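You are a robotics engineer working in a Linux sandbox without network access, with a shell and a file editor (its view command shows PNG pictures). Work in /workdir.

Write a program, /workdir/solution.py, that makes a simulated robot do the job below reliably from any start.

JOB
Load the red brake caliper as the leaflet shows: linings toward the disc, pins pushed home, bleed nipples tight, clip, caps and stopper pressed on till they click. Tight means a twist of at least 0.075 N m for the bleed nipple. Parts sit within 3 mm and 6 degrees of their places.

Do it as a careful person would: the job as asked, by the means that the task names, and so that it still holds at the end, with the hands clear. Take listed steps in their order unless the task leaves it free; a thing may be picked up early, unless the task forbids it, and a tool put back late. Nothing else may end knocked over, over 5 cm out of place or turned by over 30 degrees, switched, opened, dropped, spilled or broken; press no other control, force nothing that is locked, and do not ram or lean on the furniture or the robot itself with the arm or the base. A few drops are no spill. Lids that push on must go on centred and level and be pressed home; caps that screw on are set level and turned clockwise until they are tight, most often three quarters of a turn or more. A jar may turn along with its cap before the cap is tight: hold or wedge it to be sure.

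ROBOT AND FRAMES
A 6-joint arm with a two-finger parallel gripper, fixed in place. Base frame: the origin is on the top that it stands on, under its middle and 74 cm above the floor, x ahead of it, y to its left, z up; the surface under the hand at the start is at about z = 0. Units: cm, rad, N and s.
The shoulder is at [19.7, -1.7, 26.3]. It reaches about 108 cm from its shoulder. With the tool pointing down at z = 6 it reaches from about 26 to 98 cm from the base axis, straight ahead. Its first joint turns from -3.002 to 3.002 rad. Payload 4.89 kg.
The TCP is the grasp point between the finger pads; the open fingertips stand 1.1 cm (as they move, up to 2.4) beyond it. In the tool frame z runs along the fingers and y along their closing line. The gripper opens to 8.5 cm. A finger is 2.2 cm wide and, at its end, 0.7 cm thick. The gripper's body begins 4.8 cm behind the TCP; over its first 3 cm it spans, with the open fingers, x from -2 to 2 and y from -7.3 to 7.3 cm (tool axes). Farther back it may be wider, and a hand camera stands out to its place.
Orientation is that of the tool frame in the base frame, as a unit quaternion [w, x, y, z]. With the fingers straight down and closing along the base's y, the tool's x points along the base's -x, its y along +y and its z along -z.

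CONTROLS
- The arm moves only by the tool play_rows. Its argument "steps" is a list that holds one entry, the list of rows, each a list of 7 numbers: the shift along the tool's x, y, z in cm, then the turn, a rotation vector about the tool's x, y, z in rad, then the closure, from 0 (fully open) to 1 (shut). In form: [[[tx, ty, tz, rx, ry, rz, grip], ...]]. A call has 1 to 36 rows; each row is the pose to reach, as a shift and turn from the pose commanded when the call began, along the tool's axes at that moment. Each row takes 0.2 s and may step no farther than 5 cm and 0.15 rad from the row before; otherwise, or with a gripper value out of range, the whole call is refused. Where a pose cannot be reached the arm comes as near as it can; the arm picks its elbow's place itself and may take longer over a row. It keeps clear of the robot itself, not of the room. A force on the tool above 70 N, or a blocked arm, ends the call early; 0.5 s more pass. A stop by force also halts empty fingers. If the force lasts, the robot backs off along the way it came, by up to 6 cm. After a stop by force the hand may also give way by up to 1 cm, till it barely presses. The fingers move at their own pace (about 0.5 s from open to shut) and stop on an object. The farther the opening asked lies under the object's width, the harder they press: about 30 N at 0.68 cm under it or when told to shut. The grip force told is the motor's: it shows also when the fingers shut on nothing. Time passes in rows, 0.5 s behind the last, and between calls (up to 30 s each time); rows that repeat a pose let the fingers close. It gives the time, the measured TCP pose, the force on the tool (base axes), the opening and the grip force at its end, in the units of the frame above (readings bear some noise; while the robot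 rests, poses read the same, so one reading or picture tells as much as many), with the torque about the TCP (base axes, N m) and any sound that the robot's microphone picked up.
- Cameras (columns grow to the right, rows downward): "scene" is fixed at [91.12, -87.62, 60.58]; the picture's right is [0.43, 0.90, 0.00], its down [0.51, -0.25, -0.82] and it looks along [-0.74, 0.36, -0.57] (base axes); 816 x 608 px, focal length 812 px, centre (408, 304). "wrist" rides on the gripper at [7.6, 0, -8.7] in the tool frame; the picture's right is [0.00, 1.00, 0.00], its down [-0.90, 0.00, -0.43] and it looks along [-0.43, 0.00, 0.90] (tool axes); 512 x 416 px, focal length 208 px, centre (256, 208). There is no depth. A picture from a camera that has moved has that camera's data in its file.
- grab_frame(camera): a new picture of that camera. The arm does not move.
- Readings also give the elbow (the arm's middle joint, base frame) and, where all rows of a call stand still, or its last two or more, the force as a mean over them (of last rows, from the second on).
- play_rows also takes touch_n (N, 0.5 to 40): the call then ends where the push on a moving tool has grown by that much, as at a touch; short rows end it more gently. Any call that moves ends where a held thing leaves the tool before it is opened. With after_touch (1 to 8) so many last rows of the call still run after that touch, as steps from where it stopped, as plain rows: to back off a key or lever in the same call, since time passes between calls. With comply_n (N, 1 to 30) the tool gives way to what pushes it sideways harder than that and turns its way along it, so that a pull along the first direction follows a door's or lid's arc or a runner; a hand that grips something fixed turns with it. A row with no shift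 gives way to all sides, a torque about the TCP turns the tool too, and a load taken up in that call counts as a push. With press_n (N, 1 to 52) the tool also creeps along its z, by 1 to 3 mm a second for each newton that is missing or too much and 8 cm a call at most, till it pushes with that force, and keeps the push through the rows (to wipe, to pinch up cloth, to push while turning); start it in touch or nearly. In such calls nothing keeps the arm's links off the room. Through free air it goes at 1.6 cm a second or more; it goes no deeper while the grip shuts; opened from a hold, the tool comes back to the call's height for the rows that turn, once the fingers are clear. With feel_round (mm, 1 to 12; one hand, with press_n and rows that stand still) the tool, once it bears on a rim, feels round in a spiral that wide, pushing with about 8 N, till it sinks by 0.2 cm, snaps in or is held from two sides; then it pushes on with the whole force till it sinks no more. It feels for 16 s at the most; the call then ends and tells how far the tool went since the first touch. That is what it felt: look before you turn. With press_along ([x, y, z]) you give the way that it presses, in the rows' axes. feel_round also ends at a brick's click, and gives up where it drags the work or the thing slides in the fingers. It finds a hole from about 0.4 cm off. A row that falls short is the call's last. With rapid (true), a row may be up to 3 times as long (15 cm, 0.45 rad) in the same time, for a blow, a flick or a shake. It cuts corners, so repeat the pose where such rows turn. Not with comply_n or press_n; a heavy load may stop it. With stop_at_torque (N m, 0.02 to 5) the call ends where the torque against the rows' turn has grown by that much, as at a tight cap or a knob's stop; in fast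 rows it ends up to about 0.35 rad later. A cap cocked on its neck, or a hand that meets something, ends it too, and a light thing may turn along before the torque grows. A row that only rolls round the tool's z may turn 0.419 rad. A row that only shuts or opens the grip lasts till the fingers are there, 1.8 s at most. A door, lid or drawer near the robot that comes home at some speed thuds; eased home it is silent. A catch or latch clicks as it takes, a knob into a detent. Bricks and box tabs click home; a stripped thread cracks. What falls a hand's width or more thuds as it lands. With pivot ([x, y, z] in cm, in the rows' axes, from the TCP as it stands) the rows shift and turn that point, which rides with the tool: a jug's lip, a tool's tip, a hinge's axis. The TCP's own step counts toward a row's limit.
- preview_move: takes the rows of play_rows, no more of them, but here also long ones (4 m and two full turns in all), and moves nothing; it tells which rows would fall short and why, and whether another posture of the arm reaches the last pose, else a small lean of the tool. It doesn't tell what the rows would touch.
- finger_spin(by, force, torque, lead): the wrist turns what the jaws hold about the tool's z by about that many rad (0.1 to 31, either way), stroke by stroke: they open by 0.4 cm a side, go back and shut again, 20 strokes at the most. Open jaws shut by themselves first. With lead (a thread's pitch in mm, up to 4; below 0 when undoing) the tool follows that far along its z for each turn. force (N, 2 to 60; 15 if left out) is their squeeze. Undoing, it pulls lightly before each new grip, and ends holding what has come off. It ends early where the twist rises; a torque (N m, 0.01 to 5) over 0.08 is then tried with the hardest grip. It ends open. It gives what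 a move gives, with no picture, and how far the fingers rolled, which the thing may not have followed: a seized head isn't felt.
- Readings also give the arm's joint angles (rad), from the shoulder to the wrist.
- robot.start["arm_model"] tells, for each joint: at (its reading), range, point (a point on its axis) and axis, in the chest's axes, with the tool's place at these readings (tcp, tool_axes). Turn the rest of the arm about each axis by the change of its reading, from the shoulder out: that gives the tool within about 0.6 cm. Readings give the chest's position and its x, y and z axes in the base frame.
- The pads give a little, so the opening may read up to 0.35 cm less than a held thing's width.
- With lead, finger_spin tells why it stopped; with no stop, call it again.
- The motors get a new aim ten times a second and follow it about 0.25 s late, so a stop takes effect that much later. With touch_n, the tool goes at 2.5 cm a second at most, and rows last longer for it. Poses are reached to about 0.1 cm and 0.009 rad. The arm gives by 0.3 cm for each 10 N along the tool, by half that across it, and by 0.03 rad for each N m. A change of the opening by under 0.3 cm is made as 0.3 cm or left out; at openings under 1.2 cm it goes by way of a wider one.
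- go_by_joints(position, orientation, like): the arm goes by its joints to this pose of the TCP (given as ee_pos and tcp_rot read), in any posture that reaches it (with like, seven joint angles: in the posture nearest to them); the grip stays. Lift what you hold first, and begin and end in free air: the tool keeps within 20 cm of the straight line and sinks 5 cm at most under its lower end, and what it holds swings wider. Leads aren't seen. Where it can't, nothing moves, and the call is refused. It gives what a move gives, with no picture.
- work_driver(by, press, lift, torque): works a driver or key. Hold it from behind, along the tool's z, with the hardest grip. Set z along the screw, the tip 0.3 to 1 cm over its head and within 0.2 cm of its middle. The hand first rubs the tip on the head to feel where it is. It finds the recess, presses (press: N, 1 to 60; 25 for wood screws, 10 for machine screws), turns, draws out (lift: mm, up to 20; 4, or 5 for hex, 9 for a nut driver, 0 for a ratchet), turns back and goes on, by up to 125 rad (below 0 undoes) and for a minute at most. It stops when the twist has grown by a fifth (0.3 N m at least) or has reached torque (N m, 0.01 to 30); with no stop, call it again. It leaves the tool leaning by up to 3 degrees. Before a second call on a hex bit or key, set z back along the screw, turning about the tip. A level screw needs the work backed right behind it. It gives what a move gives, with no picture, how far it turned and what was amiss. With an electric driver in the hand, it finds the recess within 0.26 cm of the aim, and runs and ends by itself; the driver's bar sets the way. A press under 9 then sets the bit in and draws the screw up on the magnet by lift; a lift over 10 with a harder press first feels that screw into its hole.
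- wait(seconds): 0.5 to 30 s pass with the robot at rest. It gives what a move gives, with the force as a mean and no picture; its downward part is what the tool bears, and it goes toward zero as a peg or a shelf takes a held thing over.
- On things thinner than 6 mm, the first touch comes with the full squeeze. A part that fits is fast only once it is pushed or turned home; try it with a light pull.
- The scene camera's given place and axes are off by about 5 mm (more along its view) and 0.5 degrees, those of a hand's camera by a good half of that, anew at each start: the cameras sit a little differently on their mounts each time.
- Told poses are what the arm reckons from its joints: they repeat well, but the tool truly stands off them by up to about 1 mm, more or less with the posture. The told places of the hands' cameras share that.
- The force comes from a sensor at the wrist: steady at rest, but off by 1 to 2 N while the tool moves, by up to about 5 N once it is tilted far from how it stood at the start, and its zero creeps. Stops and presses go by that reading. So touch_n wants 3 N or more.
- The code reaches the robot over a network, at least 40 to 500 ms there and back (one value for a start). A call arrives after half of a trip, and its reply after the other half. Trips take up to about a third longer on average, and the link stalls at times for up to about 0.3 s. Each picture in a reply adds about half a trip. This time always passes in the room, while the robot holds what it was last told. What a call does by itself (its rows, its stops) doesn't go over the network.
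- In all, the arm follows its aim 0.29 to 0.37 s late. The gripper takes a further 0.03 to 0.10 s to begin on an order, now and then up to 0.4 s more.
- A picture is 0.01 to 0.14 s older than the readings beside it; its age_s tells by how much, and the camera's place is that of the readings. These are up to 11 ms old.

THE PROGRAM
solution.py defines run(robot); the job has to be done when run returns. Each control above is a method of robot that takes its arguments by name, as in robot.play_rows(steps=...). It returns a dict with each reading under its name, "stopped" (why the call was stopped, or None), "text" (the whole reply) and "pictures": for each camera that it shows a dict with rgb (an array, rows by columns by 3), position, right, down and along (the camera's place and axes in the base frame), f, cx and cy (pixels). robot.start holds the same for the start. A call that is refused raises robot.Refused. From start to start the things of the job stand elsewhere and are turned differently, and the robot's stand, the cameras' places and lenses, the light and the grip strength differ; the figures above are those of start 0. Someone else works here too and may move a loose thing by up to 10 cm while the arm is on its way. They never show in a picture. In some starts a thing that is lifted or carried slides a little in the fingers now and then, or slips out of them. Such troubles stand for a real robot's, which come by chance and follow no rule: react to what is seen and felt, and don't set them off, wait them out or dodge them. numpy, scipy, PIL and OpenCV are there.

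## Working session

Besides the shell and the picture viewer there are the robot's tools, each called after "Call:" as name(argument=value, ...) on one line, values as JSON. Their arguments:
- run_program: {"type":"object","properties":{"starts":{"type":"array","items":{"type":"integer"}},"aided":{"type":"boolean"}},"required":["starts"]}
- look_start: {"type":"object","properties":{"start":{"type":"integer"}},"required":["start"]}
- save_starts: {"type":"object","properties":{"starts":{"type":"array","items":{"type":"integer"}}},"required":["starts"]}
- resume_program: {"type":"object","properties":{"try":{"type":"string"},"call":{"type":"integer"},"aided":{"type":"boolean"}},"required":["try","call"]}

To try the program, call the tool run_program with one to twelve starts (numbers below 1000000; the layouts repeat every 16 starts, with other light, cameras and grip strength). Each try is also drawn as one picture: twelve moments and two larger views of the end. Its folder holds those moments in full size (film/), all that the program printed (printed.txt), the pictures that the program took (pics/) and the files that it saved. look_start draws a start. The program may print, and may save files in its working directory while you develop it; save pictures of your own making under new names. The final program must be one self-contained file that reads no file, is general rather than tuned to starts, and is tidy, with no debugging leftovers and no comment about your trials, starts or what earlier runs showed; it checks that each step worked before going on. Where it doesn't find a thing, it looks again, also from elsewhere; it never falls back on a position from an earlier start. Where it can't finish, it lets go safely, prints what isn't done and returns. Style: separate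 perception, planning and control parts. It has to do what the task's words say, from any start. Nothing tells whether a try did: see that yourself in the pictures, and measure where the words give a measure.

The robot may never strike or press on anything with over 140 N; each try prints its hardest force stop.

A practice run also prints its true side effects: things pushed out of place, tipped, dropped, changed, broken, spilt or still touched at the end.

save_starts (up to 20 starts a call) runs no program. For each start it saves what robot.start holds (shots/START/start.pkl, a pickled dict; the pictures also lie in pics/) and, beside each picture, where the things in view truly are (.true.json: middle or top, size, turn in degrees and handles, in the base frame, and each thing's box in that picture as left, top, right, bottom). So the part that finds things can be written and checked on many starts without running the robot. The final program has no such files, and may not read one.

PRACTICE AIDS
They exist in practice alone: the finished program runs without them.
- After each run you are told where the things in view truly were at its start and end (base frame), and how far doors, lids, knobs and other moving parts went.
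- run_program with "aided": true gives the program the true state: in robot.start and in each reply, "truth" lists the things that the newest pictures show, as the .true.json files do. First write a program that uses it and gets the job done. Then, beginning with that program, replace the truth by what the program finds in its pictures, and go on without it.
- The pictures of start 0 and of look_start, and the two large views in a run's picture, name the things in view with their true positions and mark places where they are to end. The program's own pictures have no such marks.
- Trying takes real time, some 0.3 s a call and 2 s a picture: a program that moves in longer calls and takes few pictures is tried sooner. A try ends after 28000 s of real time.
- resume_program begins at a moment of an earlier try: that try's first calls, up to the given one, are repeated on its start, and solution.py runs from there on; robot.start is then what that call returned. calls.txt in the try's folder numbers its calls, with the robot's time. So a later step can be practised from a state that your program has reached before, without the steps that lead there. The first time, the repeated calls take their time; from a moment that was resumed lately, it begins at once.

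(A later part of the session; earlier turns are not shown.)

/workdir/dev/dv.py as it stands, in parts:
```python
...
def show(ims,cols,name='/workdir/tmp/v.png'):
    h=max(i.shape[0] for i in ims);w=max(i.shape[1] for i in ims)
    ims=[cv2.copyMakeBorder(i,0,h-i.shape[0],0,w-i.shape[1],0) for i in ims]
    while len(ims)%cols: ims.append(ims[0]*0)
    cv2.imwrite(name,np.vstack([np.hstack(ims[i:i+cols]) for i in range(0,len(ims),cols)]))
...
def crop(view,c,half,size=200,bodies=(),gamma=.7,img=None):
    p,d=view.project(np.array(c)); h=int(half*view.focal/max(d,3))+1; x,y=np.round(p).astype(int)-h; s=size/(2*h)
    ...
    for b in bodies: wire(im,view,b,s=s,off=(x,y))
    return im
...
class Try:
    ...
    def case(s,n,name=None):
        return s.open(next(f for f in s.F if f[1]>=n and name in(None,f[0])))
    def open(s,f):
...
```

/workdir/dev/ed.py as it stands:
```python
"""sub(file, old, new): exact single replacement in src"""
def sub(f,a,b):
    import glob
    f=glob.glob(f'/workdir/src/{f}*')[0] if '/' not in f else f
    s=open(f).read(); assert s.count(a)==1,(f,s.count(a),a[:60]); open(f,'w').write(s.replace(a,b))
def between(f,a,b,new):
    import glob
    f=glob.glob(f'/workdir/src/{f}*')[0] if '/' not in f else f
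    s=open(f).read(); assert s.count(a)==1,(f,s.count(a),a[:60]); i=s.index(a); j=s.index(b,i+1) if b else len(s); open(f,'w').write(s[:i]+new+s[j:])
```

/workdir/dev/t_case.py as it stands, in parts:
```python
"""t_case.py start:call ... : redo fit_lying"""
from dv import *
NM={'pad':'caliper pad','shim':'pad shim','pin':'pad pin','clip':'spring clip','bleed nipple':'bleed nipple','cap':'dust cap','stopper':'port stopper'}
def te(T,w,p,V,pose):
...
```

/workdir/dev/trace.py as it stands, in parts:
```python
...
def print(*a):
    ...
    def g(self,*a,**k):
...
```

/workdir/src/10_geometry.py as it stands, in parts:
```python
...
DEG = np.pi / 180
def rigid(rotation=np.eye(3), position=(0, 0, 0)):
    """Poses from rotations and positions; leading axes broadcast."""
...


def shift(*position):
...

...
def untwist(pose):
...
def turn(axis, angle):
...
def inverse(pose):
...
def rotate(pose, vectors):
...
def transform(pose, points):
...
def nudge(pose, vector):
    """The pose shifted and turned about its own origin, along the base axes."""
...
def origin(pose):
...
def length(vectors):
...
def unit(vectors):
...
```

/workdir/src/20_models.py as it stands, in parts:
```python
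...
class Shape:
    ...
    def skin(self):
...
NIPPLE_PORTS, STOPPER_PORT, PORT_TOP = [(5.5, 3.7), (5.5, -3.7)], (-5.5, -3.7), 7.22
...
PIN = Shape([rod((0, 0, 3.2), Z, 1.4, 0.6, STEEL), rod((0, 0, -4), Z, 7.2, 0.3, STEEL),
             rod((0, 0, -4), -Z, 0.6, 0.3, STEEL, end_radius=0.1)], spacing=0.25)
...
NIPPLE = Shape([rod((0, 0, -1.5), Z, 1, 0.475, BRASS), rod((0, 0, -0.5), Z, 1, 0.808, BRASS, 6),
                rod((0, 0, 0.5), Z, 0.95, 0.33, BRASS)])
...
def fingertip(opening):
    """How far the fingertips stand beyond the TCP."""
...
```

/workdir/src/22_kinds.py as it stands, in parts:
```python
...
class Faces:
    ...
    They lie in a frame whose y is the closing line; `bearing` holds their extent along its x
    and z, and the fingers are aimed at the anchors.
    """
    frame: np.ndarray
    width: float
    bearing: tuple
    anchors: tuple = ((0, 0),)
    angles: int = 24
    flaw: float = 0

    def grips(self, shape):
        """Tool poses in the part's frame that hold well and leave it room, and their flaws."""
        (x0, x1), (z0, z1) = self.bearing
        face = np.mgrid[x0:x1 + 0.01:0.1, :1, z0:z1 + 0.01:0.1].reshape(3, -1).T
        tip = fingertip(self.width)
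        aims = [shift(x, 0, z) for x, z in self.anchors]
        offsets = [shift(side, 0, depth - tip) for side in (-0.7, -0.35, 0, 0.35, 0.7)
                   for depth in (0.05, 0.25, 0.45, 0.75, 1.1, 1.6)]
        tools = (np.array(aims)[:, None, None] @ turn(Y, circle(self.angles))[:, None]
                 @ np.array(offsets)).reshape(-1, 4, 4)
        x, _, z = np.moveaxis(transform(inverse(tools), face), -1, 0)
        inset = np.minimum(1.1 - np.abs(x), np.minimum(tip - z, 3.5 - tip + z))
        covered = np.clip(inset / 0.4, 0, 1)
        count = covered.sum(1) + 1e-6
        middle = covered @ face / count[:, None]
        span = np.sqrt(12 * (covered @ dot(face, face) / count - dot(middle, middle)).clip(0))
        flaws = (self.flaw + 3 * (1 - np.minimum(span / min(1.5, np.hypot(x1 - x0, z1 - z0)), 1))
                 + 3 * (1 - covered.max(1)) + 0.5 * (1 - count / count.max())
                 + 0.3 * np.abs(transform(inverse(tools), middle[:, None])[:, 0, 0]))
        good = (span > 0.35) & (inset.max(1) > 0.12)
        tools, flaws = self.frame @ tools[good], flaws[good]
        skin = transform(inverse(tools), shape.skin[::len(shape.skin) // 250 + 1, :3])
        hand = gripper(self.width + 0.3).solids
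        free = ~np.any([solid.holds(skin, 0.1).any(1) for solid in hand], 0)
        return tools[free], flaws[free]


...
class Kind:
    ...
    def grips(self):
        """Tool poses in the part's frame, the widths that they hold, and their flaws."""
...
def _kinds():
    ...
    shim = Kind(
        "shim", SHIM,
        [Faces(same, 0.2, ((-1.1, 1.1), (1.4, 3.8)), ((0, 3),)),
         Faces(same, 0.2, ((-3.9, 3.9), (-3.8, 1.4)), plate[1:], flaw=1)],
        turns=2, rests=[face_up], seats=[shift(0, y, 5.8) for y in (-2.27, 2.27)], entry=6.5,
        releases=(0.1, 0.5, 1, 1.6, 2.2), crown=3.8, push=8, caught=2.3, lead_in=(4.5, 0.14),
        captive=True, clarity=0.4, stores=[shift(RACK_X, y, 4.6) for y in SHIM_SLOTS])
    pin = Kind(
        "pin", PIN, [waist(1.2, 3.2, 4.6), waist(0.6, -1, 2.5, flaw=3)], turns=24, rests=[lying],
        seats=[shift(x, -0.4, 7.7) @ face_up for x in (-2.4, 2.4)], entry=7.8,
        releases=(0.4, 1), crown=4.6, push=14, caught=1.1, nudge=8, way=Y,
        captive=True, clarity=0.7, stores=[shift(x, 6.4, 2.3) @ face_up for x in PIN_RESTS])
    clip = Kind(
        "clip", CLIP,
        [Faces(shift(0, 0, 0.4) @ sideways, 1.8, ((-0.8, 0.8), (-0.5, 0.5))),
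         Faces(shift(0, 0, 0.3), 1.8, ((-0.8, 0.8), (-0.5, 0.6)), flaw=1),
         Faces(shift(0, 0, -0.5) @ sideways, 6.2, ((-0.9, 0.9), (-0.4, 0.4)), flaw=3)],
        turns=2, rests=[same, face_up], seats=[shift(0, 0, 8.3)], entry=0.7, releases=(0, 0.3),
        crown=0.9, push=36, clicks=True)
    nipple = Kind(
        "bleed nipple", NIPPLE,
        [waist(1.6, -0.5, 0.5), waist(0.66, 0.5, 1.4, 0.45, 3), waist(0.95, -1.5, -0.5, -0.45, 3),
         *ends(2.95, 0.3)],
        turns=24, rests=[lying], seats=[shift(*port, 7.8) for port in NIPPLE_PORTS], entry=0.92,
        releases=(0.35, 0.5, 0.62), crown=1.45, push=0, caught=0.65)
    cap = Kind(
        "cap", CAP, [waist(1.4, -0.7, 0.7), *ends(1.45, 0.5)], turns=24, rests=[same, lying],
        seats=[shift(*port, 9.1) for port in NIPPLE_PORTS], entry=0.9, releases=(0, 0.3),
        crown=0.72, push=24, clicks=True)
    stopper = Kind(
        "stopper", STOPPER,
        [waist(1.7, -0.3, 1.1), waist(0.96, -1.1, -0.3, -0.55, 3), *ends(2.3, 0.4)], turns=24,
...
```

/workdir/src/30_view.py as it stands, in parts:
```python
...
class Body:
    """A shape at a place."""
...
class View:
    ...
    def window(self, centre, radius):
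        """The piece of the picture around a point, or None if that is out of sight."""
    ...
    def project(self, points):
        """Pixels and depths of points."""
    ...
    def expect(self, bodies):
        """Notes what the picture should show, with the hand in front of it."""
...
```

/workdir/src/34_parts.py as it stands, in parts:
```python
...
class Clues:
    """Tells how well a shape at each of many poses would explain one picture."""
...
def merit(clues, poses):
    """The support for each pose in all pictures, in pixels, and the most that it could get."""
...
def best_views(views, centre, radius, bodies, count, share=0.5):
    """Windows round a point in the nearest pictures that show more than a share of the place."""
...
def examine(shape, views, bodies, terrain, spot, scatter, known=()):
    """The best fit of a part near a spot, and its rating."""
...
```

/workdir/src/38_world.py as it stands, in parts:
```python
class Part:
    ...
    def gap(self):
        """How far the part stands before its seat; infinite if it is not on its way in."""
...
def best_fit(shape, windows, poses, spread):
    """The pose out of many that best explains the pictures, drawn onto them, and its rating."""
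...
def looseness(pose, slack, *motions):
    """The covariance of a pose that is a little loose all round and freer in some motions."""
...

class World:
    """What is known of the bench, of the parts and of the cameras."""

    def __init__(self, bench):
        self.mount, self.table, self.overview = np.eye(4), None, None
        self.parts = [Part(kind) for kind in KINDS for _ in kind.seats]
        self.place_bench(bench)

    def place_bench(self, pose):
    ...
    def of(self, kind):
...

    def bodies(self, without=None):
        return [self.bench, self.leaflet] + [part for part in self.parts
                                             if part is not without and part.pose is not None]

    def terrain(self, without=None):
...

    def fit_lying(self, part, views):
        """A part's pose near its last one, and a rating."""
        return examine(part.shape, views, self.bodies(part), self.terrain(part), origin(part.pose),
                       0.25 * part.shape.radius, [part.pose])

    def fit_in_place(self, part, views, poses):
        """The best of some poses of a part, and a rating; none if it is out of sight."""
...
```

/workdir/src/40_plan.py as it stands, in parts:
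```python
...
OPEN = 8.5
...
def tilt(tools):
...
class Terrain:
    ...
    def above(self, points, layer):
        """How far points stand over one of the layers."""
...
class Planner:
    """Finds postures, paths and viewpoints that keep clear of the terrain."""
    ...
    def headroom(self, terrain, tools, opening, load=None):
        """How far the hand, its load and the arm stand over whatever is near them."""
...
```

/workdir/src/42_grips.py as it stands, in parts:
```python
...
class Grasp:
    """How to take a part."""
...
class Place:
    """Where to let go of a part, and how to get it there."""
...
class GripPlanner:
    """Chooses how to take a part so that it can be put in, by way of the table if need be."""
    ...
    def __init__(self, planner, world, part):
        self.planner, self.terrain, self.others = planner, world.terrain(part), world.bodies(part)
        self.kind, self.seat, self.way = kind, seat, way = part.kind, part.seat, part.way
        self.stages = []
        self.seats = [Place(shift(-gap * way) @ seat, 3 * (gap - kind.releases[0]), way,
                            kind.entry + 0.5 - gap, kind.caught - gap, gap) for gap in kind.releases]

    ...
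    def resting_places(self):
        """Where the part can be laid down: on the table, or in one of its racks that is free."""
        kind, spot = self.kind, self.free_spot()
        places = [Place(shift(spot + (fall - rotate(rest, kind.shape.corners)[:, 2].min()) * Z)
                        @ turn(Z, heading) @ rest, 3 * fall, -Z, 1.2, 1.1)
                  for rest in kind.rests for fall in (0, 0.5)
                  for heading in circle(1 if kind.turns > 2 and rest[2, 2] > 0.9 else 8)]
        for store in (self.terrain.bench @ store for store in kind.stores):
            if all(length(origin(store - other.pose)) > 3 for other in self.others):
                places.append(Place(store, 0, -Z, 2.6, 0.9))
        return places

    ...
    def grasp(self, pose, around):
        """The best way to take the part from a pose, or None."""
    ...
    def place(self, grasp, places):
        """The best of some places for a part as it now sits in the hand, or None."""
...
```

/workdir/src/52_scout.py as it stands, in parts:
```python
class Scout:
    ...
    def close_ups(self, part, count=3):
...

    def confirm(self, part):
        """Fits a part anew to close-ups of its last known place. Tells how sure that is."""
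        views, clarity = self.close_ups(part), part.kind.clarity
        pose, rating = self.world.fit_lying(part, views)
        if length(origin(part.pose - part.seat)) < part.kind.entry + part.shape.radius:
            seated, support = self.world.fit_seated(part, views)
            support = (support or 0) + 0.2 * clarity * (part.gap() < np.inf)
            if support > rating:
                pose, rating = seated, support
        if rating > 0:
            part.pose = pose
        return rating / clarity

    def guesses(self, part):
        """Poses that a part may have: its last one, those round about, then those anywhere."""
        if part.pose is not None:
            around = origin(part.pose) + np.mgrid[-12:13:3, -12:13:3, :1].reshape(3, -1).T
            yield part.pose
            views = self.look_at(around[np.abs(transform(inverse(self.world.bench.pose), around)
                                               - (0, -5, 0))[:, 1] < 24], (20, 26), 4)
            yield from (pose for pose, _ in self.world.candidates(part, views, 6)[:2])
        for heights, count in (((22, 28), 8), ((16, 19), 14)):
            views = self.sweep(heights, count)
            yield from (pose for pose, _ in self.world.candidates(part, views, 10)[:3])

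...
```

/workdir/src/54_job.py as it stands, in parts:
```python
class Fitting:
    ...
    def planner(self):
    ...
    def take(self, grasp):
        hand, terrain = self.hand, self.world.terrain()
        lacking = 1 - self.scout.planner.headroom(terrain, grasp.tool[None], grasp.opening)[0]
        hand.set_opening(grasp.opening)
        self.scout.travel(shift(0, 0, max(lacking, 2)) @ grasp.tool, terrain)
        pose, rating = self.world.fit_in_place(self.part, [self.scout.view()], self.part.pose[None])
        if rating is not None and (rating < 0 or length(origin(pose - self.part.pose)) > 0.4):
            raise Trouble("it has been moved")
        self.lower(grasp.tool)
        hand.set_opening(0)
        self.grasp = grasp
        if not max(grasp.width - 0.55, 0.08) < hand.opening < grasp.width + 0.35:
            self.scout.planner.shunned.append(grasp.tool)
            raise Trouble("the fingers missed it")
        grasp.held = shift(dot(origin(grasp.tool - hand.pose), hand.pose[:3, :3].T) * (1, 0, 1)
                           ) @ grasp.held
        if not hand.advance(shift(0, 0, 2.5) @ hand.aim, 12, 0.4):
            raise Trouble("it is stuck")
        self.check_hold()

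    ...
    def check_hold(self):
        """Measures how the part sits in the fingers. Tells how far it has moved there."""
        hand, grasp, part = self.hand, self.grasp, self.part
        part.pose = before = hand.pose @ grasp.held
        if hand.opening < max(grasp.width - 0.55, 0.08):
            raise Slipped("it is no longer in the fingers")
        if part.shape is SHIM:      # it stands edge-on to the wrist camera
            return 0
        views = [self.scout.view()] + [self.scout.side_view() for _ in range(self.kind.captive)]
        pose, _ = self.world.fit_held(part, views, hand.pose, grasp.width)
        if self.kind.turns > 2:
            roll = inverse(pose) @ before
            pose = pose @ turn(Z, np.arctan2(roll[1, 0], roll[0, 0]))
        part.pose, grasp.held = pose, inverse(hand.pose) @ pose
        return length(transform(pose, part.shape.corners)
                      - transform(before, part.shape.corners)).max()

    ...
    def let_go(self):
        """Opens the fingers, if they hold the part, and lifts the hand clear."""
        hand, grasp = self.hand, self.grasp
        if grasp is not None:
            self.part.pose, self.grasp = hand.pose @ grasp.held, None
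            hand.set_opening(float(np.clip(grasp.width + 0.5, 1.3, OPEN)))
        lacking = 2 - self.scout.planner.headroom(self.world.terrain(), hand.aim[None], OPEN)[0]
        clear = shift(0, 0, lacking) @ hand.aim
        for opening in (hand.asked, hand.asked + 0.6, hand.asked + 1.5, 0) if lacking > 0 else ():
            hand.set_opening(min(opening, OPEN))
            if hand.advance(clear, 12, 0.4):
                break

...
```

```bash
cd /workdir/dev; cat > /tmp/e.py <<'E'
from ed import *
between('38','    def fit_lying(self','\x00' if 0 else None,'''    def fit_in_place(self, part, views, poses, spread):
        """The best of some poses of a part, and a rating; none if it is out of sight."""
        reach = part.shape.radius + np.ptp(origin(poses), axis=0).max() / 2 + 1
        windows = best_views(views, origin(poses).mean(0), reach, self.bodies(part), 4, share=-1)
        return best_fit(part.shape, windows, poses, spread) if windows else (poses[0], None)

    def habits(self, part, pose):
        """The usual ways for a part to rest near a pose: in its seat, in a rack, or level.

        Each is a set of poses, their covariance, and how much doubt is allowed in their favour.
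        """
        kind, still = part.kind, np.zeros(3)
        if length(origin(part.pose - part.seat)) < kind.entry + part.shape.radius:
            gaps = np.arange(-0.1, kind.entry, 0.1)[:, None, None]
            rolls = turn(Z, np.arange(0, 60 if part.shape is NIPPLE else 1, 10) * DEG)
            yield ((shift(-gaps * part.way) @ part.seat @ rolls).reshape(-1, 4, 4),
                   looseness(part.seat, 0.12), 0.2 * kind.clarity * (part.gap() < np.inf))
        for store in self.free_stores(part):
            runner = rotate(store, Z if part.shape is PIN else X)
            if length(np.cross(origin(pose - store), runner)) < 2.5:
                yield (shift(np.arange(-3, 3.01, 0.1)[:, None] * runner) @ store,
                       looseness(store, 0.015, (still, 0.1 * runner, still)), 0.06 / kind.clarity)
        for level in levelled(kind, pose, self.terrain(part)):
            yield level[None], looseness(level, 0.005, (still, 0.2 * X, still), (still, 0.2 * Y, still),
                                         (origin(level), still, 0.1 * Z)), 0.06

    def fit_lying(self, part, views):
        """A part's pose near its last one, and a rating."""
        pose, rating = examine(part.shape, views, self.bodies(part), self.terrain(part),
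                               origin(part.pose), 0.25 * part.shape.radius, [part.pose])
        fits = [(pose, rating)]
        for poses, spread, favour in self.habits(part, part.pose if pose is None else pose):
            usual, support = self.fit_in_place(part, views, poses, spread)
            fits.append((usual, (support or 0) + favour))
        return max(fits, key=lambda fit: fit[1])

    def fit_held(self, part, views, tool, grasp):
        """The pose of the part in the hand, which may have slid or swung down, and a rating."""
        pads, shape = tool @ shift(0, 0, fingertip(grasp.width) - 0.5), part.shape
        windows = [view.window(origin(pads), 2 * shape.radius + 2) for view in views]
        windows = [window.expect(self.bodies(part)) for window in windows if window]
        clues = [Clues(window, shape) for window in windows]
        falls = unit(-np.array([grasp.tool, tool])[:, 2, :3] * (1, 0, 1))
        swings = np.arange(-0.36, 0.37, 0.01) if shape.radius > 4 else np.zeros(1)
        slides = shift(np.arange(0, 1.01, 0.1)[:, None, None] * falls).reshape(-1, 1, 4, 4)
        moves = (pads @ slides @ turn(Y, swings) @ inverse(pads)).reshape(-1, 1, 4, 4)
        rolls = turn(Z, np.array([0, 30] if shape is NIPPLE else [0]) * DEG)
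        poses = (np.r_[np.eye(4)[None, None], moves] @ part.pose @ rolls).reshape(-1, 4, 4)
        support, most = merit(clues, poses)
        ratings = (support / most[0]).reshape(-1, len(rolls)).max(1)
        best = poses[::len(rolls)][ratings.argmax()]
        seen = max(length(np.subtract(*view.project(transform(np.array([best, part.pose]),
                                                              shape.corners))[0])).max()
                   for view in windows)
        self.dbg = seen, ratings[0], ratings.max(), best
        if seen > 2.5 and ratings.max() > ratings[0] + 0.06:
            return best, ratings.max()
        return part.pose, ratings[0]

''')
sub('38','''    def bodies(self, without=None):''','''    def free_stores(self, part):
        """The racks for a part that no other part stands in."""
        return [store for store in (self.bench.pose @ store for store in part.kind.stores)
                if all(length(origin(store - other.pose)) > 3 for other in self.bodies(part))]

    def bodies(self, without=None):''')
sub('38','''class World:''','''def levelled(kind, pose, terrain):
    """The pose close to a given one in which a part lies on a level top, if there is one."""
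    for rest in kind.rests:
        turned = pose @ kind.symmetries
        ups = rotate(turned, rest[2, :3])
        nearest = ups[:, 2].argmax()
        level = nudge(turned[nearest], np.r_[0, 0, 0, np.cross(ups[nearest], Z)])
        feet = transform(level, kind.shape.corners)
        gaps = terrain.above(feet, terrain.height)
        if ups[nearest, 2] > np.cos(12 * DEG) and np.ptp(feet[:, 2] - gaps) < 0.05:
            yield shift(0, 0, -gaps.min()) @ level


class World:''')
between('52','    def confirm(self','    def guesses','''    def confirm(self, part):
        """Fits a part anew to close-ups of its last known place. Tells how sure that is."""
        pose, rating = self.world.fit_lying(part, self.close_ups(part))
        if rating > 0:
            part.pose = pose
        return rating / part.kind.clarity

''')
sub('22','turns=24, rests=[lying],\n        seats=[shift(x, -0.4','turns=24,\n        rests=[turn(Y, 87.7 * DEG)], seats=[shift(x, -0.4')
sub('22','turns=24, rests=[lying], seats=[shift(*port, 7.8) for port in NIPPLE_PORTS], entry=0.92,','turns=24, rests=[lying @ turn(Z, 30 * DEG)],\n        seats=[shift(*port, 7.8) for port in NIPPLE_PORTS], entry=0.92,')
sub('42','''        for store in (self.terrain.bench @ store for store in kind.stores):
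            if all(length(origin(store - other.pose)) > 3 for other in self.others):
                places.append(Place(store, 0, -Z, 2.6, 0.9))
        return places''','''        return places + [Place(store, 0, -Z, 2.6, 0.9) for store in self.stores]''')
sub('42','self.planner, self.terrain, self.others = planner, world.terrain(part), world.bodies(part)','self.planner, self.terrain, self.stores = planner, world.terrain(part), world.free_stores(part)')
E
PYTHONPATH=. python3 /tmp/e.py
cat > t_habit.py <<'E'
from t_case import *
kinds=sys.argv[2].split(',')
for run in sorted(glob.glob('/workdir/runs/%s'%sys.argv[1])):
    T=Try(run.split('/')[-1]); cnt={}
    for f in T.F:
        if f[0]!='fit_lying': continue
        w,p,V,a,o=T.open(f)
        if p.kind.name not in kinds or o[0] is None: continue
        cnt[f[3]]=cnt.get(f[3],0)+1
        if cnt[f[3]]>int(sys.argv[3]): continue
        if len(sys.argv)>4 and p.kind.stores and cnt[f[3]]==1: p.pose=w.bench.pose@p.kind.stores[w.of(p.kind).index(p)]
        line='%s:%d %s free %.2f %s t%.0f'%(run[-2:],f[1],p.kind.name[:4],o[1],te(T,w,p,V,o[0]),np.degrees(np.arccos(o[0][2,2])))
        for poses,spread,fav in w.habits(p,o[0]):
            q,r=w.fit_in_place(p,V,poses,spread); line+=' | n%d %.2f %s'%(len(poses),r or 0,te(T,w,p,V,q))
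        print(line.replace('  ',' ').replace('  ',' '))
E
python3 t_habit.py '020_start*' shim,pin 1
```

```text
t0:119 shim free 0.38 [ 0.05 0.01 -0.04] t0 | n61 0.38 [-0.11 0. -0. ]
t0:155 shim free 0.37 [ 0.18 -0.01 -0.08] t1 | n61 0.34 [ 0.26 -0.02 0. ]
t0:192 pin free 0.42 [ 0.08 -0.01 -0.12] t92 | n61 0.45 [ 0.03 0.01 -0. ] | n1 0.31 [0.06 0.21 1.03]
t0:229 pin free 0.50 [0.02 0.03 0.17] t88 | n61 0.48 [-0.01 0. 0. ] | n1 0.29 [0.05 0.21 1.03]
t1:113 shim free 0.32 [ 0.16 0.01 -0.03] t2 | n61 0.32 [-0.07 0.01 0. ]
t1:148 shim free 0.27 [ 0.03 0.01 -0.08] t0 | n61 0.25 [ 0.03 0.02 -0. ]
t1:184 pin free 0.46 [ 0.02 -0.03 -0.1 ] t92 | n61 0.45 [ 0.01 -0.03 -0. ] | n1 0.34 [0.06 0.05 1.03]
t1:227 pin free 0.43 [ 0.09 -0.03 0.03] t89 | n61 0.41 [ 0.02 -0.02 -0. ] | n1 0.09 [0.15 0.02 1.03]
t2:114 shim free 0.32 [ 0.08 -0.07 -0.18] t2 | n61 0.30 [ 0.08 -0.03 0. ]
t2:154 shim free 0.26 [ 0.03 -0.02 -0.1 ] t0 | n61 0.28 [ 0.02 -0.02 -0. ]
t2:193 pin free 0.49 [-0.04 -0.02 -0.14] t92 | n61 0.46 [ 0. -0.02 -0. ] | n1 0.29 [ 0. -0.03 1.03]
t2:235 pin free 0.46 [0.06 0.04 0. ] t89 | n61 0.44 [ 0.02 0.05 -0. ] | n1 0.13 [0.1 0.08 1.03]
t3:138 shim free 0.20 [ 0.06 -0.04 -0.13] t105 | n61 0.26 [ 0.05 -0.02 -0. ]
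t4:130 shim free 0.40 [ 0.79 -0.02 -0.83] t80 | n61 0.36 [-0.17 0.01 0. ]
t4:342 shim free 0.35 [ 1.34 -0.04 -0.51] t91 | n61 0.34 [-0.1 -0. -0. ]
t4:555 pin free 0.45 [0.07 0.01 0.05] t90 | n61 0.48 [0.01 0.01 0. ] | n1 0.38 [0.06 0.06 1.03]
t4:593 pin free 0.46 [ 0.11 -0.01 0.02] t90 | n61 0.44 [ 0.02 -0. -0. ] | n1 0.18 [0.2 0.03 1.03]
t6:123 shim free 0.44 [-0.05 0.04 -0.01] t0 | n61 0.44 [-0.07 0.05 -0. ]
t6:160 shim free 0.45 [-0.11 -0.06 -0.26] t3 | n61 0.45 [-0.24 -0.07 0. ]
t6:199 pin free 0.46 [-0.05 0.02 -0.09] t92 | n61 0.43 [0.02 0.02 0. ] | n1 0.32 [-0.03 0.23 1.03]
t6:241 pin free 0.43 [-0. 0.06 0.02] t90 | n61 0.42 [-0.02 0.05 -0. ] | n1 0.12 [0.01 0.25 1.03]
t7:115 shim free 0.23 [-0.61 -0.01 -0.49] t90 | n61 0.39 [-0.09 0.01 0. ]
t7:158 shim free 0.39 [ 0.02 0.01 -0.11] t1 | n61 0.39 [-0.01 0. -0. ]
t7:222 pin free 0.51 [ 0.06 -0.08 -0.08] t91 | n61 0.50 [ 0.07 -0.07 0. ] | n1 0.38 [0.07 0.12 1.03]
t8:117 shim free 0.37 [-0.91 -0.05 -0.4 ] t95 | n61 0.37 [-0.31 -0.01 0. ]
t8:158 shim free 0.30 [-0.08 0.01 -0.17] t91 | n61 0.27 [-0.29 0.01 0. ]
t8:199 pin free 0.39 [ 0.07 0.01 -0. ] t90 | n61 0.43 [ 0.01 0.01 -0. ] | n1 0.35 [-0.01 0.18 1.03]
t8:236 pin free 0.40 [0.14 0.02 0.03] t89 | n61 0.38 [ 0.03 0.01 -0. ] | n1 0.20 [0.12 0.01 1.03]
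```

```bash
cd /workdir/dev; cat > /tmp/e.py <<'E'
from ed import *
sub('38','''                yield (shift(np.arange(-3, 3.01, 0.1)[:, None] * runner) @ store,
''','''                yield store[None], looseness(store, 0.015), 0.04 + 0.06 / kind.clarity
                yield (shift(np.arange(-3, 3.01, 0.1)[:, None] * runner) @ store,
''')
sub('38','''        feet = transform(level, kind.shape.corners)
''','''        feet = transform(level, np.r_[kind.shape.corners, kind.shape.skin[:, :3]])
''')
E
PYTHONPATH=. python3 /tmp/e.py
cat > t_hold.py <<'E'
from t_case import *
E={}
for run in sorted(glob.glob('/workdir/runs/%s'%sys.argv[1])):
    T=Try(run.split('/')[-1]); held=None; k=0
    for f in T.F:
        if f[0]=='fit_lying': held=None; ly=f
        if f[0]!='fit_held': continue
        w,p,V,a,o=T.open(f); tool=a[0]; width=a[1] if np.isscalar(a[1]) else a[1].width
        if held is None:
            k+=1; w0,p0,V0,_,o0=T.open(ly); new=w0.fit_lying(p0,V0)[0]; old=next(g for g in T.F[::-1] if g[0]=='fit_in_place' and g[1]<f[1]); old=T.open(old)[1].pose
            if p.kind.turns>2: new=new@turn(Z,np.arctan2((inverse(new)@old)[1,0],(inverse(new)@old)[0,0]))
            d=rigid(new[:3,:3]@old[:3,:3].T,[0,0,0]); q=shift(origin(p.pose)+origin(new-old))@d@rigid(p.pose[:3,:3])
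            if length(origin(new-old))>.4 or length(untwist(d)[3:])>.3: q=p.pose
            held=inverse(tool)@q; g=Grasp(tool,held,width,0)
        if k>26: break
        p.pose=tool@held; e0=te(T,w,p,V,p.pose); q,r=w.fit_held(p,V,tool,g); seen,r0,r1,best=w.dbg; e1=te(T,w,p,V,q)
        tr=min((t for t in V[0].truth if t['name']==NM[p.kind.name]),key=lambda t:length(np.array(t['centre'])-origin(p.pose))); tl=lambda q:np.degrees(np.arccos(q[2,2]))-tr.get('tilt',0)
        if e0 is None: continue
        E.setdefault(p.kind.name,[]).append([length(e0),length(e1)])
        if q is not p.pose or length(e0)>.28 or (p.kind.name=='pin' and abs(tl(q))>1.4): print(('%s:%d %s %s %.0f r%.2f | %s %s %.0f r%.2f seen %.1f'%(run[-1:],f[1],p.kind.name[:4],e0,tl(p.pose),r0,'TAKE' if q is not p.pose else '-',te(T,w,p,V,best),tl(best),r1,seen)).replace('  ',' ').replace('  ',' '))
        held=inverse(tool)@q
for k,e in E.items(): print(k,len(e),np.mean(e,0),np.max(e,0))
E
(python3 t_hold.py '020_start[0-3]' > /tmp/a.txt 2>&1 &  python3 t_hold.py '020_start[4-8]' > /tmp/b.txt 2>&1; wait); cat /tmp/a.txt /tmp/b.txt | cut -c1-120
```

```text
0:50 pad [-0. -0.05 -0.76] -1 r0.25 | TAKE [-0.04 -0.05 -0.07] -0 r0.44 seen 9.7
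0:386 blee [-0.01 -0.06 0.05] -2 r0.39 | TAKE [0.04 0.12 0.11] -2 r0.54 seen 3.5
0:464 blee [-0.01 -0.02 0.14] -1 r-0.09 | TAKE [-0.01 0.38 0.16] -1 r0.10 seen 2.9
0:561 blee [-0.06 -0.11 0.11] 2 r-0.02 | TAKE [0.14 0.24 0.1 ] 2 r0.13 seen 2.9
0:757 cap [ 0.07 -0.01 0.05] 0 r-0.27 | TAKE [ 0.07 -0.01 1.05] 0 r-0.08 seen 9.1
0:760 cap [0.01 0.14 1.07] 0 r-0.09 | - [0.01 0.14 1.37] 0 r-0.04 seen 1.9
0:762 cap [0.04 0.29 1.07] -1 r0.05 | TAKE [0.05 0.29 1.77] -1 r0.15 seen 3.4
1:451 blee [0.18 0.02 0.08] -1 r-0.13 | TAKE [-0.52 0.02 0.09] -1 r0.07 seen 5.1
1:454 blee [-0.04 0.64 0.17] 1 r0.10 | - [-0.04 0.64 0.17] 1 r0.10 seen 0.0
1:492 blee [ 0.13 0.03 -0.18] -6 r0.22 | TAKE [0.14 0.03 0.02] -6 r0.29 seen 2.7
1:520 blee [ 0.1 -0.03 0.09] -1 r-0.17 | TAKE [0.1 0.57 0.1 ] -1 r0.01 seen 4.2
1:522 blee [0.07 0.56 0.18] 0 r0.04 | - [0.07 0.56 0.18] 0 r0.04 seen 0.0
1:719 cap [ 0.28 -0.02 -0.04] -8 r-0.41 | - [ 0.28 -0.02 0.06] -8 r-0.39 seen 1.6
1:742 cap [ 0.13 -0.08 -0.01] -3 r-0.04 | TAKE [-0. 0.05 0.08] -3 r0.11 seen 3.0
2:680 blee [-0.08 0.08 0.08] -2 r-0.09 | TAKE [ 0.2 -0.21 0.09] -2 r0.04 seen 2.8
2:682 blee [ 0.12 -0.24 0.09] -2 r0.16 | - [ 0.12 -0.24 0.09] -2 r0.16 seen 0.0
2:745 blee [-0.04 0.06 0.06] 1 r-0.08 | TAKE [ 0.16 -0.28 0.05] 1 r0.02 seen 2.8
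pad 20 [0.115 0.082] [0.762 0.198]
pin 14 [0.061 0.061] [0.11 0.11]
clip 13 [0.091 0.091] [0.145 0.145]
bleed nipple 50 [0.127 0.158] [0.663 0.663]
cap 16 [0.285 0.385] [1.109 1.794]
stopper 4 [0.064 0.064] [0.081 0.081]
4:605 pin [-0.04 -0. -0.15] 2 r0.32 | - [-0.04 0. -0.07] 1 r0.34 seen 2.2
4:608 pin [ 0. -0.01 -0.12] 3 r0.37 | - [ 0. -0.01 0.01] 1 r0.41 seen 3.2
4:680 blee [-0.09 0.19 0.04] -5 r0.02 | TAKE [ 0.06 -0.07 0.05] -5 r0.36 seen 4.6
4:1130 cap [0.05 0.03 0.11] 0 r-0.13 | TAKE [0.23 0.34 1.04] 0 r-0.06 seen 10.1
4:1132 cap [0.34 0.42 0.95] 1 r-0.00 | - [0.37 0.46 1.04] 1 r0.02 seen 0.9
6:52 pad [-0.1 0.05 -0.35] -0 r0.45 | TAKE [-0.12 0.05 -0.05] 0 r0.52 seen 4.2
6:93 pad [ 0.05 0.03 -0.72] 1 r0.34 | TAKE [ 0.07 0.03 -0.02] 2 r0.54 seen 9.5
6:322 blee [-0.01 -0.02 -0.06] 0 r0.19 | TAKE [-0.02 -0.03 0.34] 0 r0.32 seen 3.0
7:234 pin [ 0.12 -0.02 -0.03] 0 r0.32 | TAKE [ 0.12 -0.02 -0.15] 2 r0.41 seen 3.2
7:384 pin [ 0.1 -0.1 -0.08] 4 r0.11 | - [ 0.28 0.08 -1.16] 24 r0.12 seen 33.3
7:387 pin [ 0.03 -0.12 -0.13] 4 r0.09 | - [ 0.22 0.07 -1.5 ] 25 r0.12 seen 38.3
7:410 pin [ 0.16 -0.05 0.01] -0 r0.21 | TAKE [ 0.16 -0.06 -0.16] 2 r0.36 seen 4.3
7:413 pin [ 0.15 -0.04 -0.21] 2 r0.33 | - [ 0.15 -0.04 -0.21] 2 r0.33 seen 0.0
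7:563 pin [ 0.26 -0.18 -0.1 ] 2 r0.19 | - [ 0.26 -0.18 -0.1 ] 2 r0.19 seen 0.0
7:587 pin [ 0.06 0.06 -0.06] 2 r0.39 | - [ 0.06 0.06 -0.1 ] 3 r0.40 seen 1.1
7:737 pin [0.17 0.04 0.3 ] -1 r0.10 | TAKE [ 0.14 0.01 -0.5 ] 10 r0.22 seen 20.5
7:740 pin [ 0.21 -0. -0.56] 9 r0.20 | - [ 0.2 -0.02 -0.69] 11 r0.21 seen 3.4
7:761 pin [ 0.16 -0.03 -0.01] -0 r0.13 | TAKE [ 0.14 -0.04 -0.65] 8 r0.20 seen 16.5
7:764 pin [ 0.1 -0.06 -0.62] 9 r-0.00 | TAKE [ 0.1 -0.02 -0.1 ] 2 r0.21 seen 13.3
7:767 pin [ 0.17 -0.01 -0.1 ] 2 r0.39 | - [ 0.17 -0. -0.14] 3 r0.39 seen 1.1
7:943 pin [ 0.11 -0.11 0.06] -0 r0.20 | TAKE [ 0.11 -0.12 -0.15] 3 r0.36 seen 5.4
7:1093 pin [ 0.1 -0.31 -0.47] 8 r-0.06 | TAKE [ 0.1 -0.3 -0.12] 3 r0.09 seen 8.6
7:1096 pin [ 0.17 -0.25 -0.08] 3 r0.09 | - [ 0.17 -0.25 -0.08] 3 r0.09 seen 0.0
7:1270 pin [ 0.23 -0.18 -0.13] 2 r-0.02 | - [ 0.23 -0.17 -0.22] 3 r-0.01 seen 1.9
7:1294 pin [ 0.26 -0.02 -0.06] 0 r0.07 | TAKE [ 0.26 0. -0.25] 3 r0.19 seen 5.6
7:1444 pin [ 0.27 -0.2 -0.18] 3 r0.18 | - [ 0.27 -0.2 -0.14] 2 r0.18 seen 1.1
7:1619 pin [ 0.15 -0.14 0.05] -1 r0.37 | - [ 0.15 -0.08 -0.29] 3 r0.38 seen 4.3
7:1645 pin [ 0.12 -0.09 -0.05] -1 r0.18 | TAKE [ 0.12 -0.07 -0.18] 2 r0.40 seen 5.2
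7:1648 pin [ 0.12 0.01 -0.27] 2 r0.41 | - [ 0.12 0.01 -0.22] 2 r0.42 seen 1.0
8:245 pin [0.04 0.02 0.06] -0 r0.31 | TAKE [ 0.04 0.02 -0.16] 3 r0.38 seen 5.4
8:248 pin [-0. 0.04 -0.17] 4 r0.37 | - [-0. 0.04 -0.09] 2 r0.39 seen 2.2
8:368 blee [ 0.14 -0.08 0.06] -1 r0.34 | TAKE [0.14 0.12 0.06] -1 r0.49 seen 3.4
8:441 blee [ 0.02 -0.09 0.06] -2 r-0.06 | TAKE [0.31 0.19 0.07] -2 r0.05 seen 2.7
8:489 cap [0. 0.01 0.15] -0 r-0.03 | TAKE [-0.28 0.3 1.06] -0 r0.08 seen 9.6
8:491 cap [-0.34 0.35 0.99] 0 r0.07 | - [-0.37 0.38 1.08] 0 r0.09 seen 0.9
8:660 cap [ 0.16 -0.12 0.06] -4 r0.23 | TAKE [ 0.16 -0.12 0.36] -4 r0.38 seen 2.9
8:737 stop [ 0.12 -0.13 0.08] 0 r0.21 | TAKE [-0.02 0. 0.14] 0 r0.27 seen 3.1
pad 19 [0.134 0.088] [0.722 0.214]
pin 45 [0.188 0.197] [0.631 0.666]
clip 6 [0.11 0.11] [0.161 0.161]
bleed nipple 28 [0.122 0.138] [0.253 0.37 ]
cap 48 [0.171 0.216] [1.104 1.137]
stopper 36 [0.104 0.102] [0.233 0.233]
```

```bash
cd /workdir/dev; cat > /tmp/e.py <<'E'
from ed import *
between('38','    def fit_held(self',None,'''    def fit_held(self, part, views, tool, grasp):
        """The pose of the part in the hand, and a rating.

        It is taken to have slid or swung down under its weight only if that shows clearly.
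        """
        pads, shape = tool @ shift(0, 0, fingertip(grasp.width) - 0.5), part.shape
        windows = [view.window(origin(pads), 2 * shape.radius + 2) for view in views]
        windows = [window.expect(self.bodies(part)) for window in windows if window]
        falls = unit(-np.array([grasp.tool, tool])[:, 2, :3] * (1, 0, 1))
        slides = shift(np.arange(0, 1.01, 0.1)[:, None, None] * falls).reshape(-1, 1, 4, 4)
        levers = np.cross(origin(inverse(pads) @ part.pose), falls)[:, 1] * (shape.radius > 4)
        swings = turn(Y, np.r_[0, np.outer(levers, np.arange(0.004, 0.12, 0.004)).ravel()])
        rolls = turn(Z, np.array([0, 30] if shape is NIPPLE else [0]) * DEG)
        poses = (pads @ slides @ swings @ inverse(pads) @ part.pose).reshape(-1, 4, 4)
        support, most = merit([Clues(window, shape) for window in windows],
                              (poses[:, None] @ rolls).reshape(-1, 4, 4))
        ratings = (support / most[0]).reshape(len(poses), -1).max(1)
        corners = transform(poses[[0, ratings.argmax()]], shape.corners)
        pixels = max(length(np.subtract(*view.project(corners)[0])).max() for view in windows)
        best = ratings.argmax() if pixels > 3.6 and ratings.max() > max(ratings[0] + 0.12, 0.25) else 0
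        return poses[best], ratings[best]

''')
sub('22','''    flaw: float = 0

''','''    flaw: float = 0
    bite: float = 0.35          # how far inside a finger's outline a touch holds fully

''')
sub('22','''for side in (-0.7, -0.35, 0, 0.35, 0.7)
                   for depth in (0.05, 0.25, 0.45, 0.75, 1.1, 1.6)]''','''for side in np.linspace(-0.75, 0.75, 7)
                   for depth in (0.05, 0.25, 0.42, 0.58, 0.8, 1.1, 1.6)]''')
sub('22','np.clip(inset / 0.4, 0, 1)','np.clip(1.4 * inset / self.bite - 0.4, 0, 1)')
sub('22','''(self.flaw + 3 * (1 - np.minimum(span / min(1.5, np.hypot(x1 - x0, z1 - z0)), 1))
                 + 3 * (1 - covered.max(1))''','''(self.flaw + 4 * (1 - np.minimum(span / min(1.5, np.hypot(x1 - x0, z1 - z0)), 1))
                 + 4 * (1 - covered.max(1))''')
sub('22','good = (span > 0.35) & (inset.max(1) > 0.12)','good = (span > 0.45) & (covered.max(1) > 0.6)')
sub('54','''        pose, _ = self.world.fit_held(part, views, hand.pose, grasp.width)
        if self.kind.turns > 2:
            roll = inverse(pose) @ before
            pose = pose @ turn(Z, np.arctan2(roll[1, 0], roll[0, 0]))
        part.pose, grasp.held = pose, inverse(hand.pose) @ pose
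        return length(transform(pose, part.shape.corners)''','''        part.pose, _ = self.world.fit_held(part, views, hand.pose, grasp)
        grasp.held = inverse(hand.pose) @ part.pose
        return length(transform(part.pose, part.shape.corners)''')
sub('54','''self.part.pose[None])
''','''self.part.pose[None],
                                               looseness(self.part.pose, 0.12))
''')
sub('54','''        lacking = 2 - self.scout.planner.headroom(self.world.terrain(), hand.aim[None], OPEN)[0]
''','''        terrain = self.world.terrain()
        lacking = 1.5 - min(self.scout.planner.headroom(terrain, hand.aim[None], opening)[0]
                            for opening in (0, OPEN))
''')
sub('42','kind.entry + 0.5 - gap','kind.entry + 0.6 - gap')
E
PYTHONPATH=. python3 /tmp/e.py
sed -i 's/; seen,r0,r1,best=w.dbg//; s/if q is not p.pose or length(e0)>.28 or.*/if length(q-p.pose).max()>1e-6 or length(e0)>.35: print("%s:%d %s %s %.0f | %s %.0f r%.2f"%(run[-1:],f[1],p.kind.name[:4],e0,tl(p.pose),e1,tl(q),r))/' t_hold.py
cat > t_plan.py <<'E'
from dv import *
def setw(run,n):
    T=Try(run); w,p,V,a,o=T.case(n,'fit_lying'); return T,w,p,Planner(T.R[0][2])
def plan(w,pl,p,pose=None,tag=''):
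    if pose is not None: p.pose=pose
    t0=time.time(); G=GripPlanner(pl,w,p); g=G.grasp(p.pose,w.terrain()); B=inverse(w.bench.pose)
    if g is None: print(tag,p.kind.name,'None'); return G,g
    i=np.argmin(np.abs(p.kind.grips[0]-inverse(g.held)).sum((1,2))); q=G.place(g,G.seats+G.stages)
    print(tag,p.kind.name,origin(B@p.pose).round(1),'tilt %.0f w%.1f flaw %.1f grip'%(tilt(g.tool)/DEG,g.width,p.kind.grips[2][i]),origin(inverse(g.held)@shift(0,0,fingertip(g.width))).round(2),'->',q and (origin(B@q.pose).round(1).tolist(),q.gap,'tilt %.0f'%(tilt(q.pose@inverse(g.held))/DEG)),'%.0fs'%(time.time()-t0)); return G,g
if __name__=='__main__':
  for a in sys.argv[1:]:
    run,*ns=a.split(':'); T=Try(run); pl=Planner(T.R[0][2])
    for n in ns:
        w,p,V,_,o=T.case(int(n),'fit_lying'); plan(w,pl,p,w.fit_lying(p,V)[0],n)
E
(python3 t_hold.py '020_start[0-68]' > /tmp/a.txt 2>&1 &  python3 t_plan.py 020_start0:375:413:453:527:793 020_start2:353:369:523:538:559 020_start1:709:731  > /tmp/b.txt 2>&1; wait); cat /tmp/a.txt /tmp/b.txt | cut -c1-170
```

```text
0:50 pad [-0.   -0.05 -0.76] -1 | [-0.   -0.05 -0.06] -1 r0.40
4:680 blee [-0.09  0.19  0.04] -5 | [ 0.06 -0.07  0.05] -5 r0.36
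6:52 pad [-0.1   0.05 -0.35] -0 | [-0.1   0.05 -0.35] -0 r0.45
6:93 pad [ 0.05  0.03 -0.72] 1 | [ 0.05  0.03 -0.02] 1 r0.54
pad 35 [0.132 0.093] [0.762 0.367]
pin 27 [0.065 0.065] [0.155 0.155]
clip 19 [0.097 0.097] [0.161 0.161]
bleed nipple 78 [0.111 0.109] [0.253 0.253]
cap 64 [0.139 0.139] [0.284 0.284]
stopper 40 [0.1 0.1] [0.233 0.233]
375 bleed nipple [30.2  4.1  0.7] tilt 43 w1.6 flaw 2.0 grip [-0.18  0.   -0.53] -> ([5.5, 3.7, 8.4], 0.62, 'tilt 45') 11s
413 bleed nipple [10.9 -1.   0.8] tilt 15 w1.6 flaw 1.8 grip [0.11 0.   0.55] -> ([5.0, -15.0, 0.7], None, 'tilt 15') 16s
453 bleed nipple [  5.  -15.    0.8] tilt 59 w1.6 flaw 2.0 grip [-0.31  0.   -0.47] -> ([5.5, 3.7, 8.3], 0.5, 'tilt 30') 19s
527 bleed nipple [25.7 -5.   0.8] tilt 18 w0.7 flaw 5.4 grip [-0.28  0.    1.99] -> ([5.0, -15.0, 0.7], None, 'tilt 15') 21s
793 stopper [ 7.9 14.1  0.9] tilt 30 w1.7 flaw 1.8 grip [-0.22  0.    0.27] -> ([-5.5, -3.7, 8.0], 0.5, 'tilt 60') 13s
353 bleed nipple [24.3 13.2  0.8] tilt 44 w1.6 flaw 2.0 grip [-0.18  0.   -0.53] -> ([5.5, 3.7, 8.4], 0.62, 'tilt 45') 18s
369 bleed nipple [24.8 13.7  0.7] tilt 42 w1.6 flaw 2.0 grip [-0.18  0.   -0.53] -> ([5.5, 3.7, 8.4], 0.62, 'tilt 45') 19s
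523 bleed nipple [ 5.5 14.3  0.8] tilt 3 w1.6 flaw 0.0 grip [0.42 0.   0.  ] -> ([5.0, -15.0, 0.7], None, 'tilt 0') 18s
538 bleed nipple [ 5.9 14.   0.8] tilt 1 w1.6 flaw 0.0 grip [0.42 0.   0.  ] -> ([5.0, -15.0, 0.7], None, 'tilt 0') 21s
559 bleed nipple [  5.6 -14.4   0.7] tilt 59 w1.6 flaw 2.0 grip [-0.31  0.   -0.47] -> ([5.5, -3.7, 8.3], 0.5, 'tilt 30') 19s
709 cap [-11.5  -6.5   1. ] tilt 59 w1.4 flaw 1.8 grip [ 0.47  0.   -0.31] -> ([5.0, -15.0, 1.2], None, 'tilt 30') 23s
731 cap [  6.2 -14.4   0.8] tilt 54 w1.4 flaw 2.3 grip [-0.31  0.   -0.47] -> ([5.5, -3.7, 9.1], 0, 'tilt 30') 5s
```

```bash
cd /workdir/dev; (python3 t_habit.py '020_start[0-2]' 'bleed nipple,cap,stopper,clip' 2 > /tmp/a.txt 2>&1; ); grep -v "n60\|n10 \|n8 " /tmp/a.txt | cut -c1-100 | head -30
```

```text
t0:317 clip free 0.67 [ 0.05 0.01 -0.01] t1 | n1 0.67 [ 0.05 0. -0. ]
t0:375 blee free 0.64 [-0.03 0.02 -0.04] t88 | n1 0.43 [-0.05 0.03 -0. ]
t0:399 blee free -0.20 [ 4.15 -3.42 -7.8 ] t169 | n66 -0.45 [ 5.37 -4.58 -7.29]
t0:527 blee free 0.59 [ 0.05 0.06 -0.06] t87
t0:551 blee free 0.63 [-0. 0.02 -0.09] t88 | n1 0.44 [-0. 0.05 -0. ]
t0:714 cap free 0.85 [0.06 0.03 0.07] t1 | n1 0.84 [0.06 0.03 0.08]
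t0:747 cap free 0.67 [0.07 0.01 0.01] t2 | n1 0.66 [0.08 0.02 0.06]
t0:793 stop free 0.73 [ 0.04 -0.02 0.02] t91 | n1 0.73 [ 0.03 -0.02 0.05]
t0:814 stop free 0.79 [-0.01 0.04 -0.04] t88 | n1 0.75 [-0. 0.02 0.05]
t1:264 clip free 0.63 [ 0. -0.03 -0. ] t0 | n1 0.62 [ 0.01 -0.03 -0. ]
t1:275 clip free 0.07 [-0.18 -0.08 -0.83] t99
t1:397 blee free 0.61 [ 0.04 -0.03 -0.05] t74
t1:419 blee free 0.49 [ 0.01 0.02 -0.02] t118 | n66 -0.43 [-0.43 -1.81 -0.79]
t1:560 blee free 0.64 [ 0.02 -0.02 -0.06] t89 | n1 0.47 [ 0.04 -0.02 0. ]
t1:576 blee free 0.62 [-0.01 -0.01 0.02] t85 | n1 0.42 [-0.03 0.04 0. ]
t1:622 cap free 0.71 [-0. -0.07 0.04] t1 | n1 0.68 [ 0. -0.07 0.08]
t1:709 cap free 0.35 [-0.05 0.07 -0.16] t179
t1:731 cap free 0.63 [-0.04 -0.03 -0.08] t84 | n1 0.56 [-0.09 -0.02 -0. ]
t2:272 clip free 0.65 [ 0.02 0.02 -0.01] t1 | n1 0.60 [ 0.01 0.02 -0. ]
t2:353 blee free 0.60 [-0. 0.1 -0.12] t89 | n1 0.43 [-0. 0.09 -0. ]
t2:369 blee free 0.61 [ 0.03 -0.03 -0.05] t87 | n1 0.45 [ 0.03 -0.02 0. ]
t2:523 blee free 0.61 [ 0.02 -0.06 -0.07] t87 | n1 0.47 [-0.01 -0.05 -0. ]
t2:538 blee free 0.63 [-0.01 -0.04 -0.06] t89 | n1 0.49 [-0.03 -0.03 -0. ]
```

```bash
cd /workdir/dev; cat > /tmp/t.py <<'E'
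from dv import *
T=Try('020_start0'); ims=[]
for n in (375,551):
    w,p,V,a,o=T.case(n,'fit_lying'); L=next(levelled(p.kind,o[0],w.terrain(p)))
    print([t for t in V[0].truth if 'nipple' in t['name']][:1], o[0][2].round(2), L[2].round(2))
    for v in V: ims+=[crop(v,origin(L),1.9,250),crop(v,origin(L),1.9,250,[Body(NIPPLE,L)])]
show(ims,6)
E
PYTHONPATH=. python3 /tmp/t.py
```

```text
Traceback (most recent call last):
  File "/tmp/t.py", line 1, in <module>
    from dv import *
  File "/workdir/dev/dv.py", line 3, in <module>
    import numpy as np,cv2
ModuleNotFoundError: No module named 'cv2'
```

View /workdir/tmp/v.png

```text
The path /workdir/tmp/v.png does not exist. Please provide a valid path.
```

```bash
cd /workdir/dev; cp /tmp/t.py _t.py; python3 _t.py
```

```text
[{'name': 'bleed nipple', 'centre': [14.5, -43.9, 0.7], 'size': [1.6, 1.4, 3.0], 'yaw': -171.0, 'tilt': 90, 'foot_top_z': [0.0, 1.4]}] [1.   0.03 0.03 0.77] [-0.87  0.5   0.    0.73]
[{'name': 'bleed nipple', 'centre': [36.2, -51.5, 0.7], 'size': [1.6, 1.4, 3.0], 'yaw': 90.0, 'tilt': 90, 'foot_top_z': [0.0, 1.4]}] [1.   0.01 0.03 0.8 ] [-0.87  0.5   0.    0.72]
```

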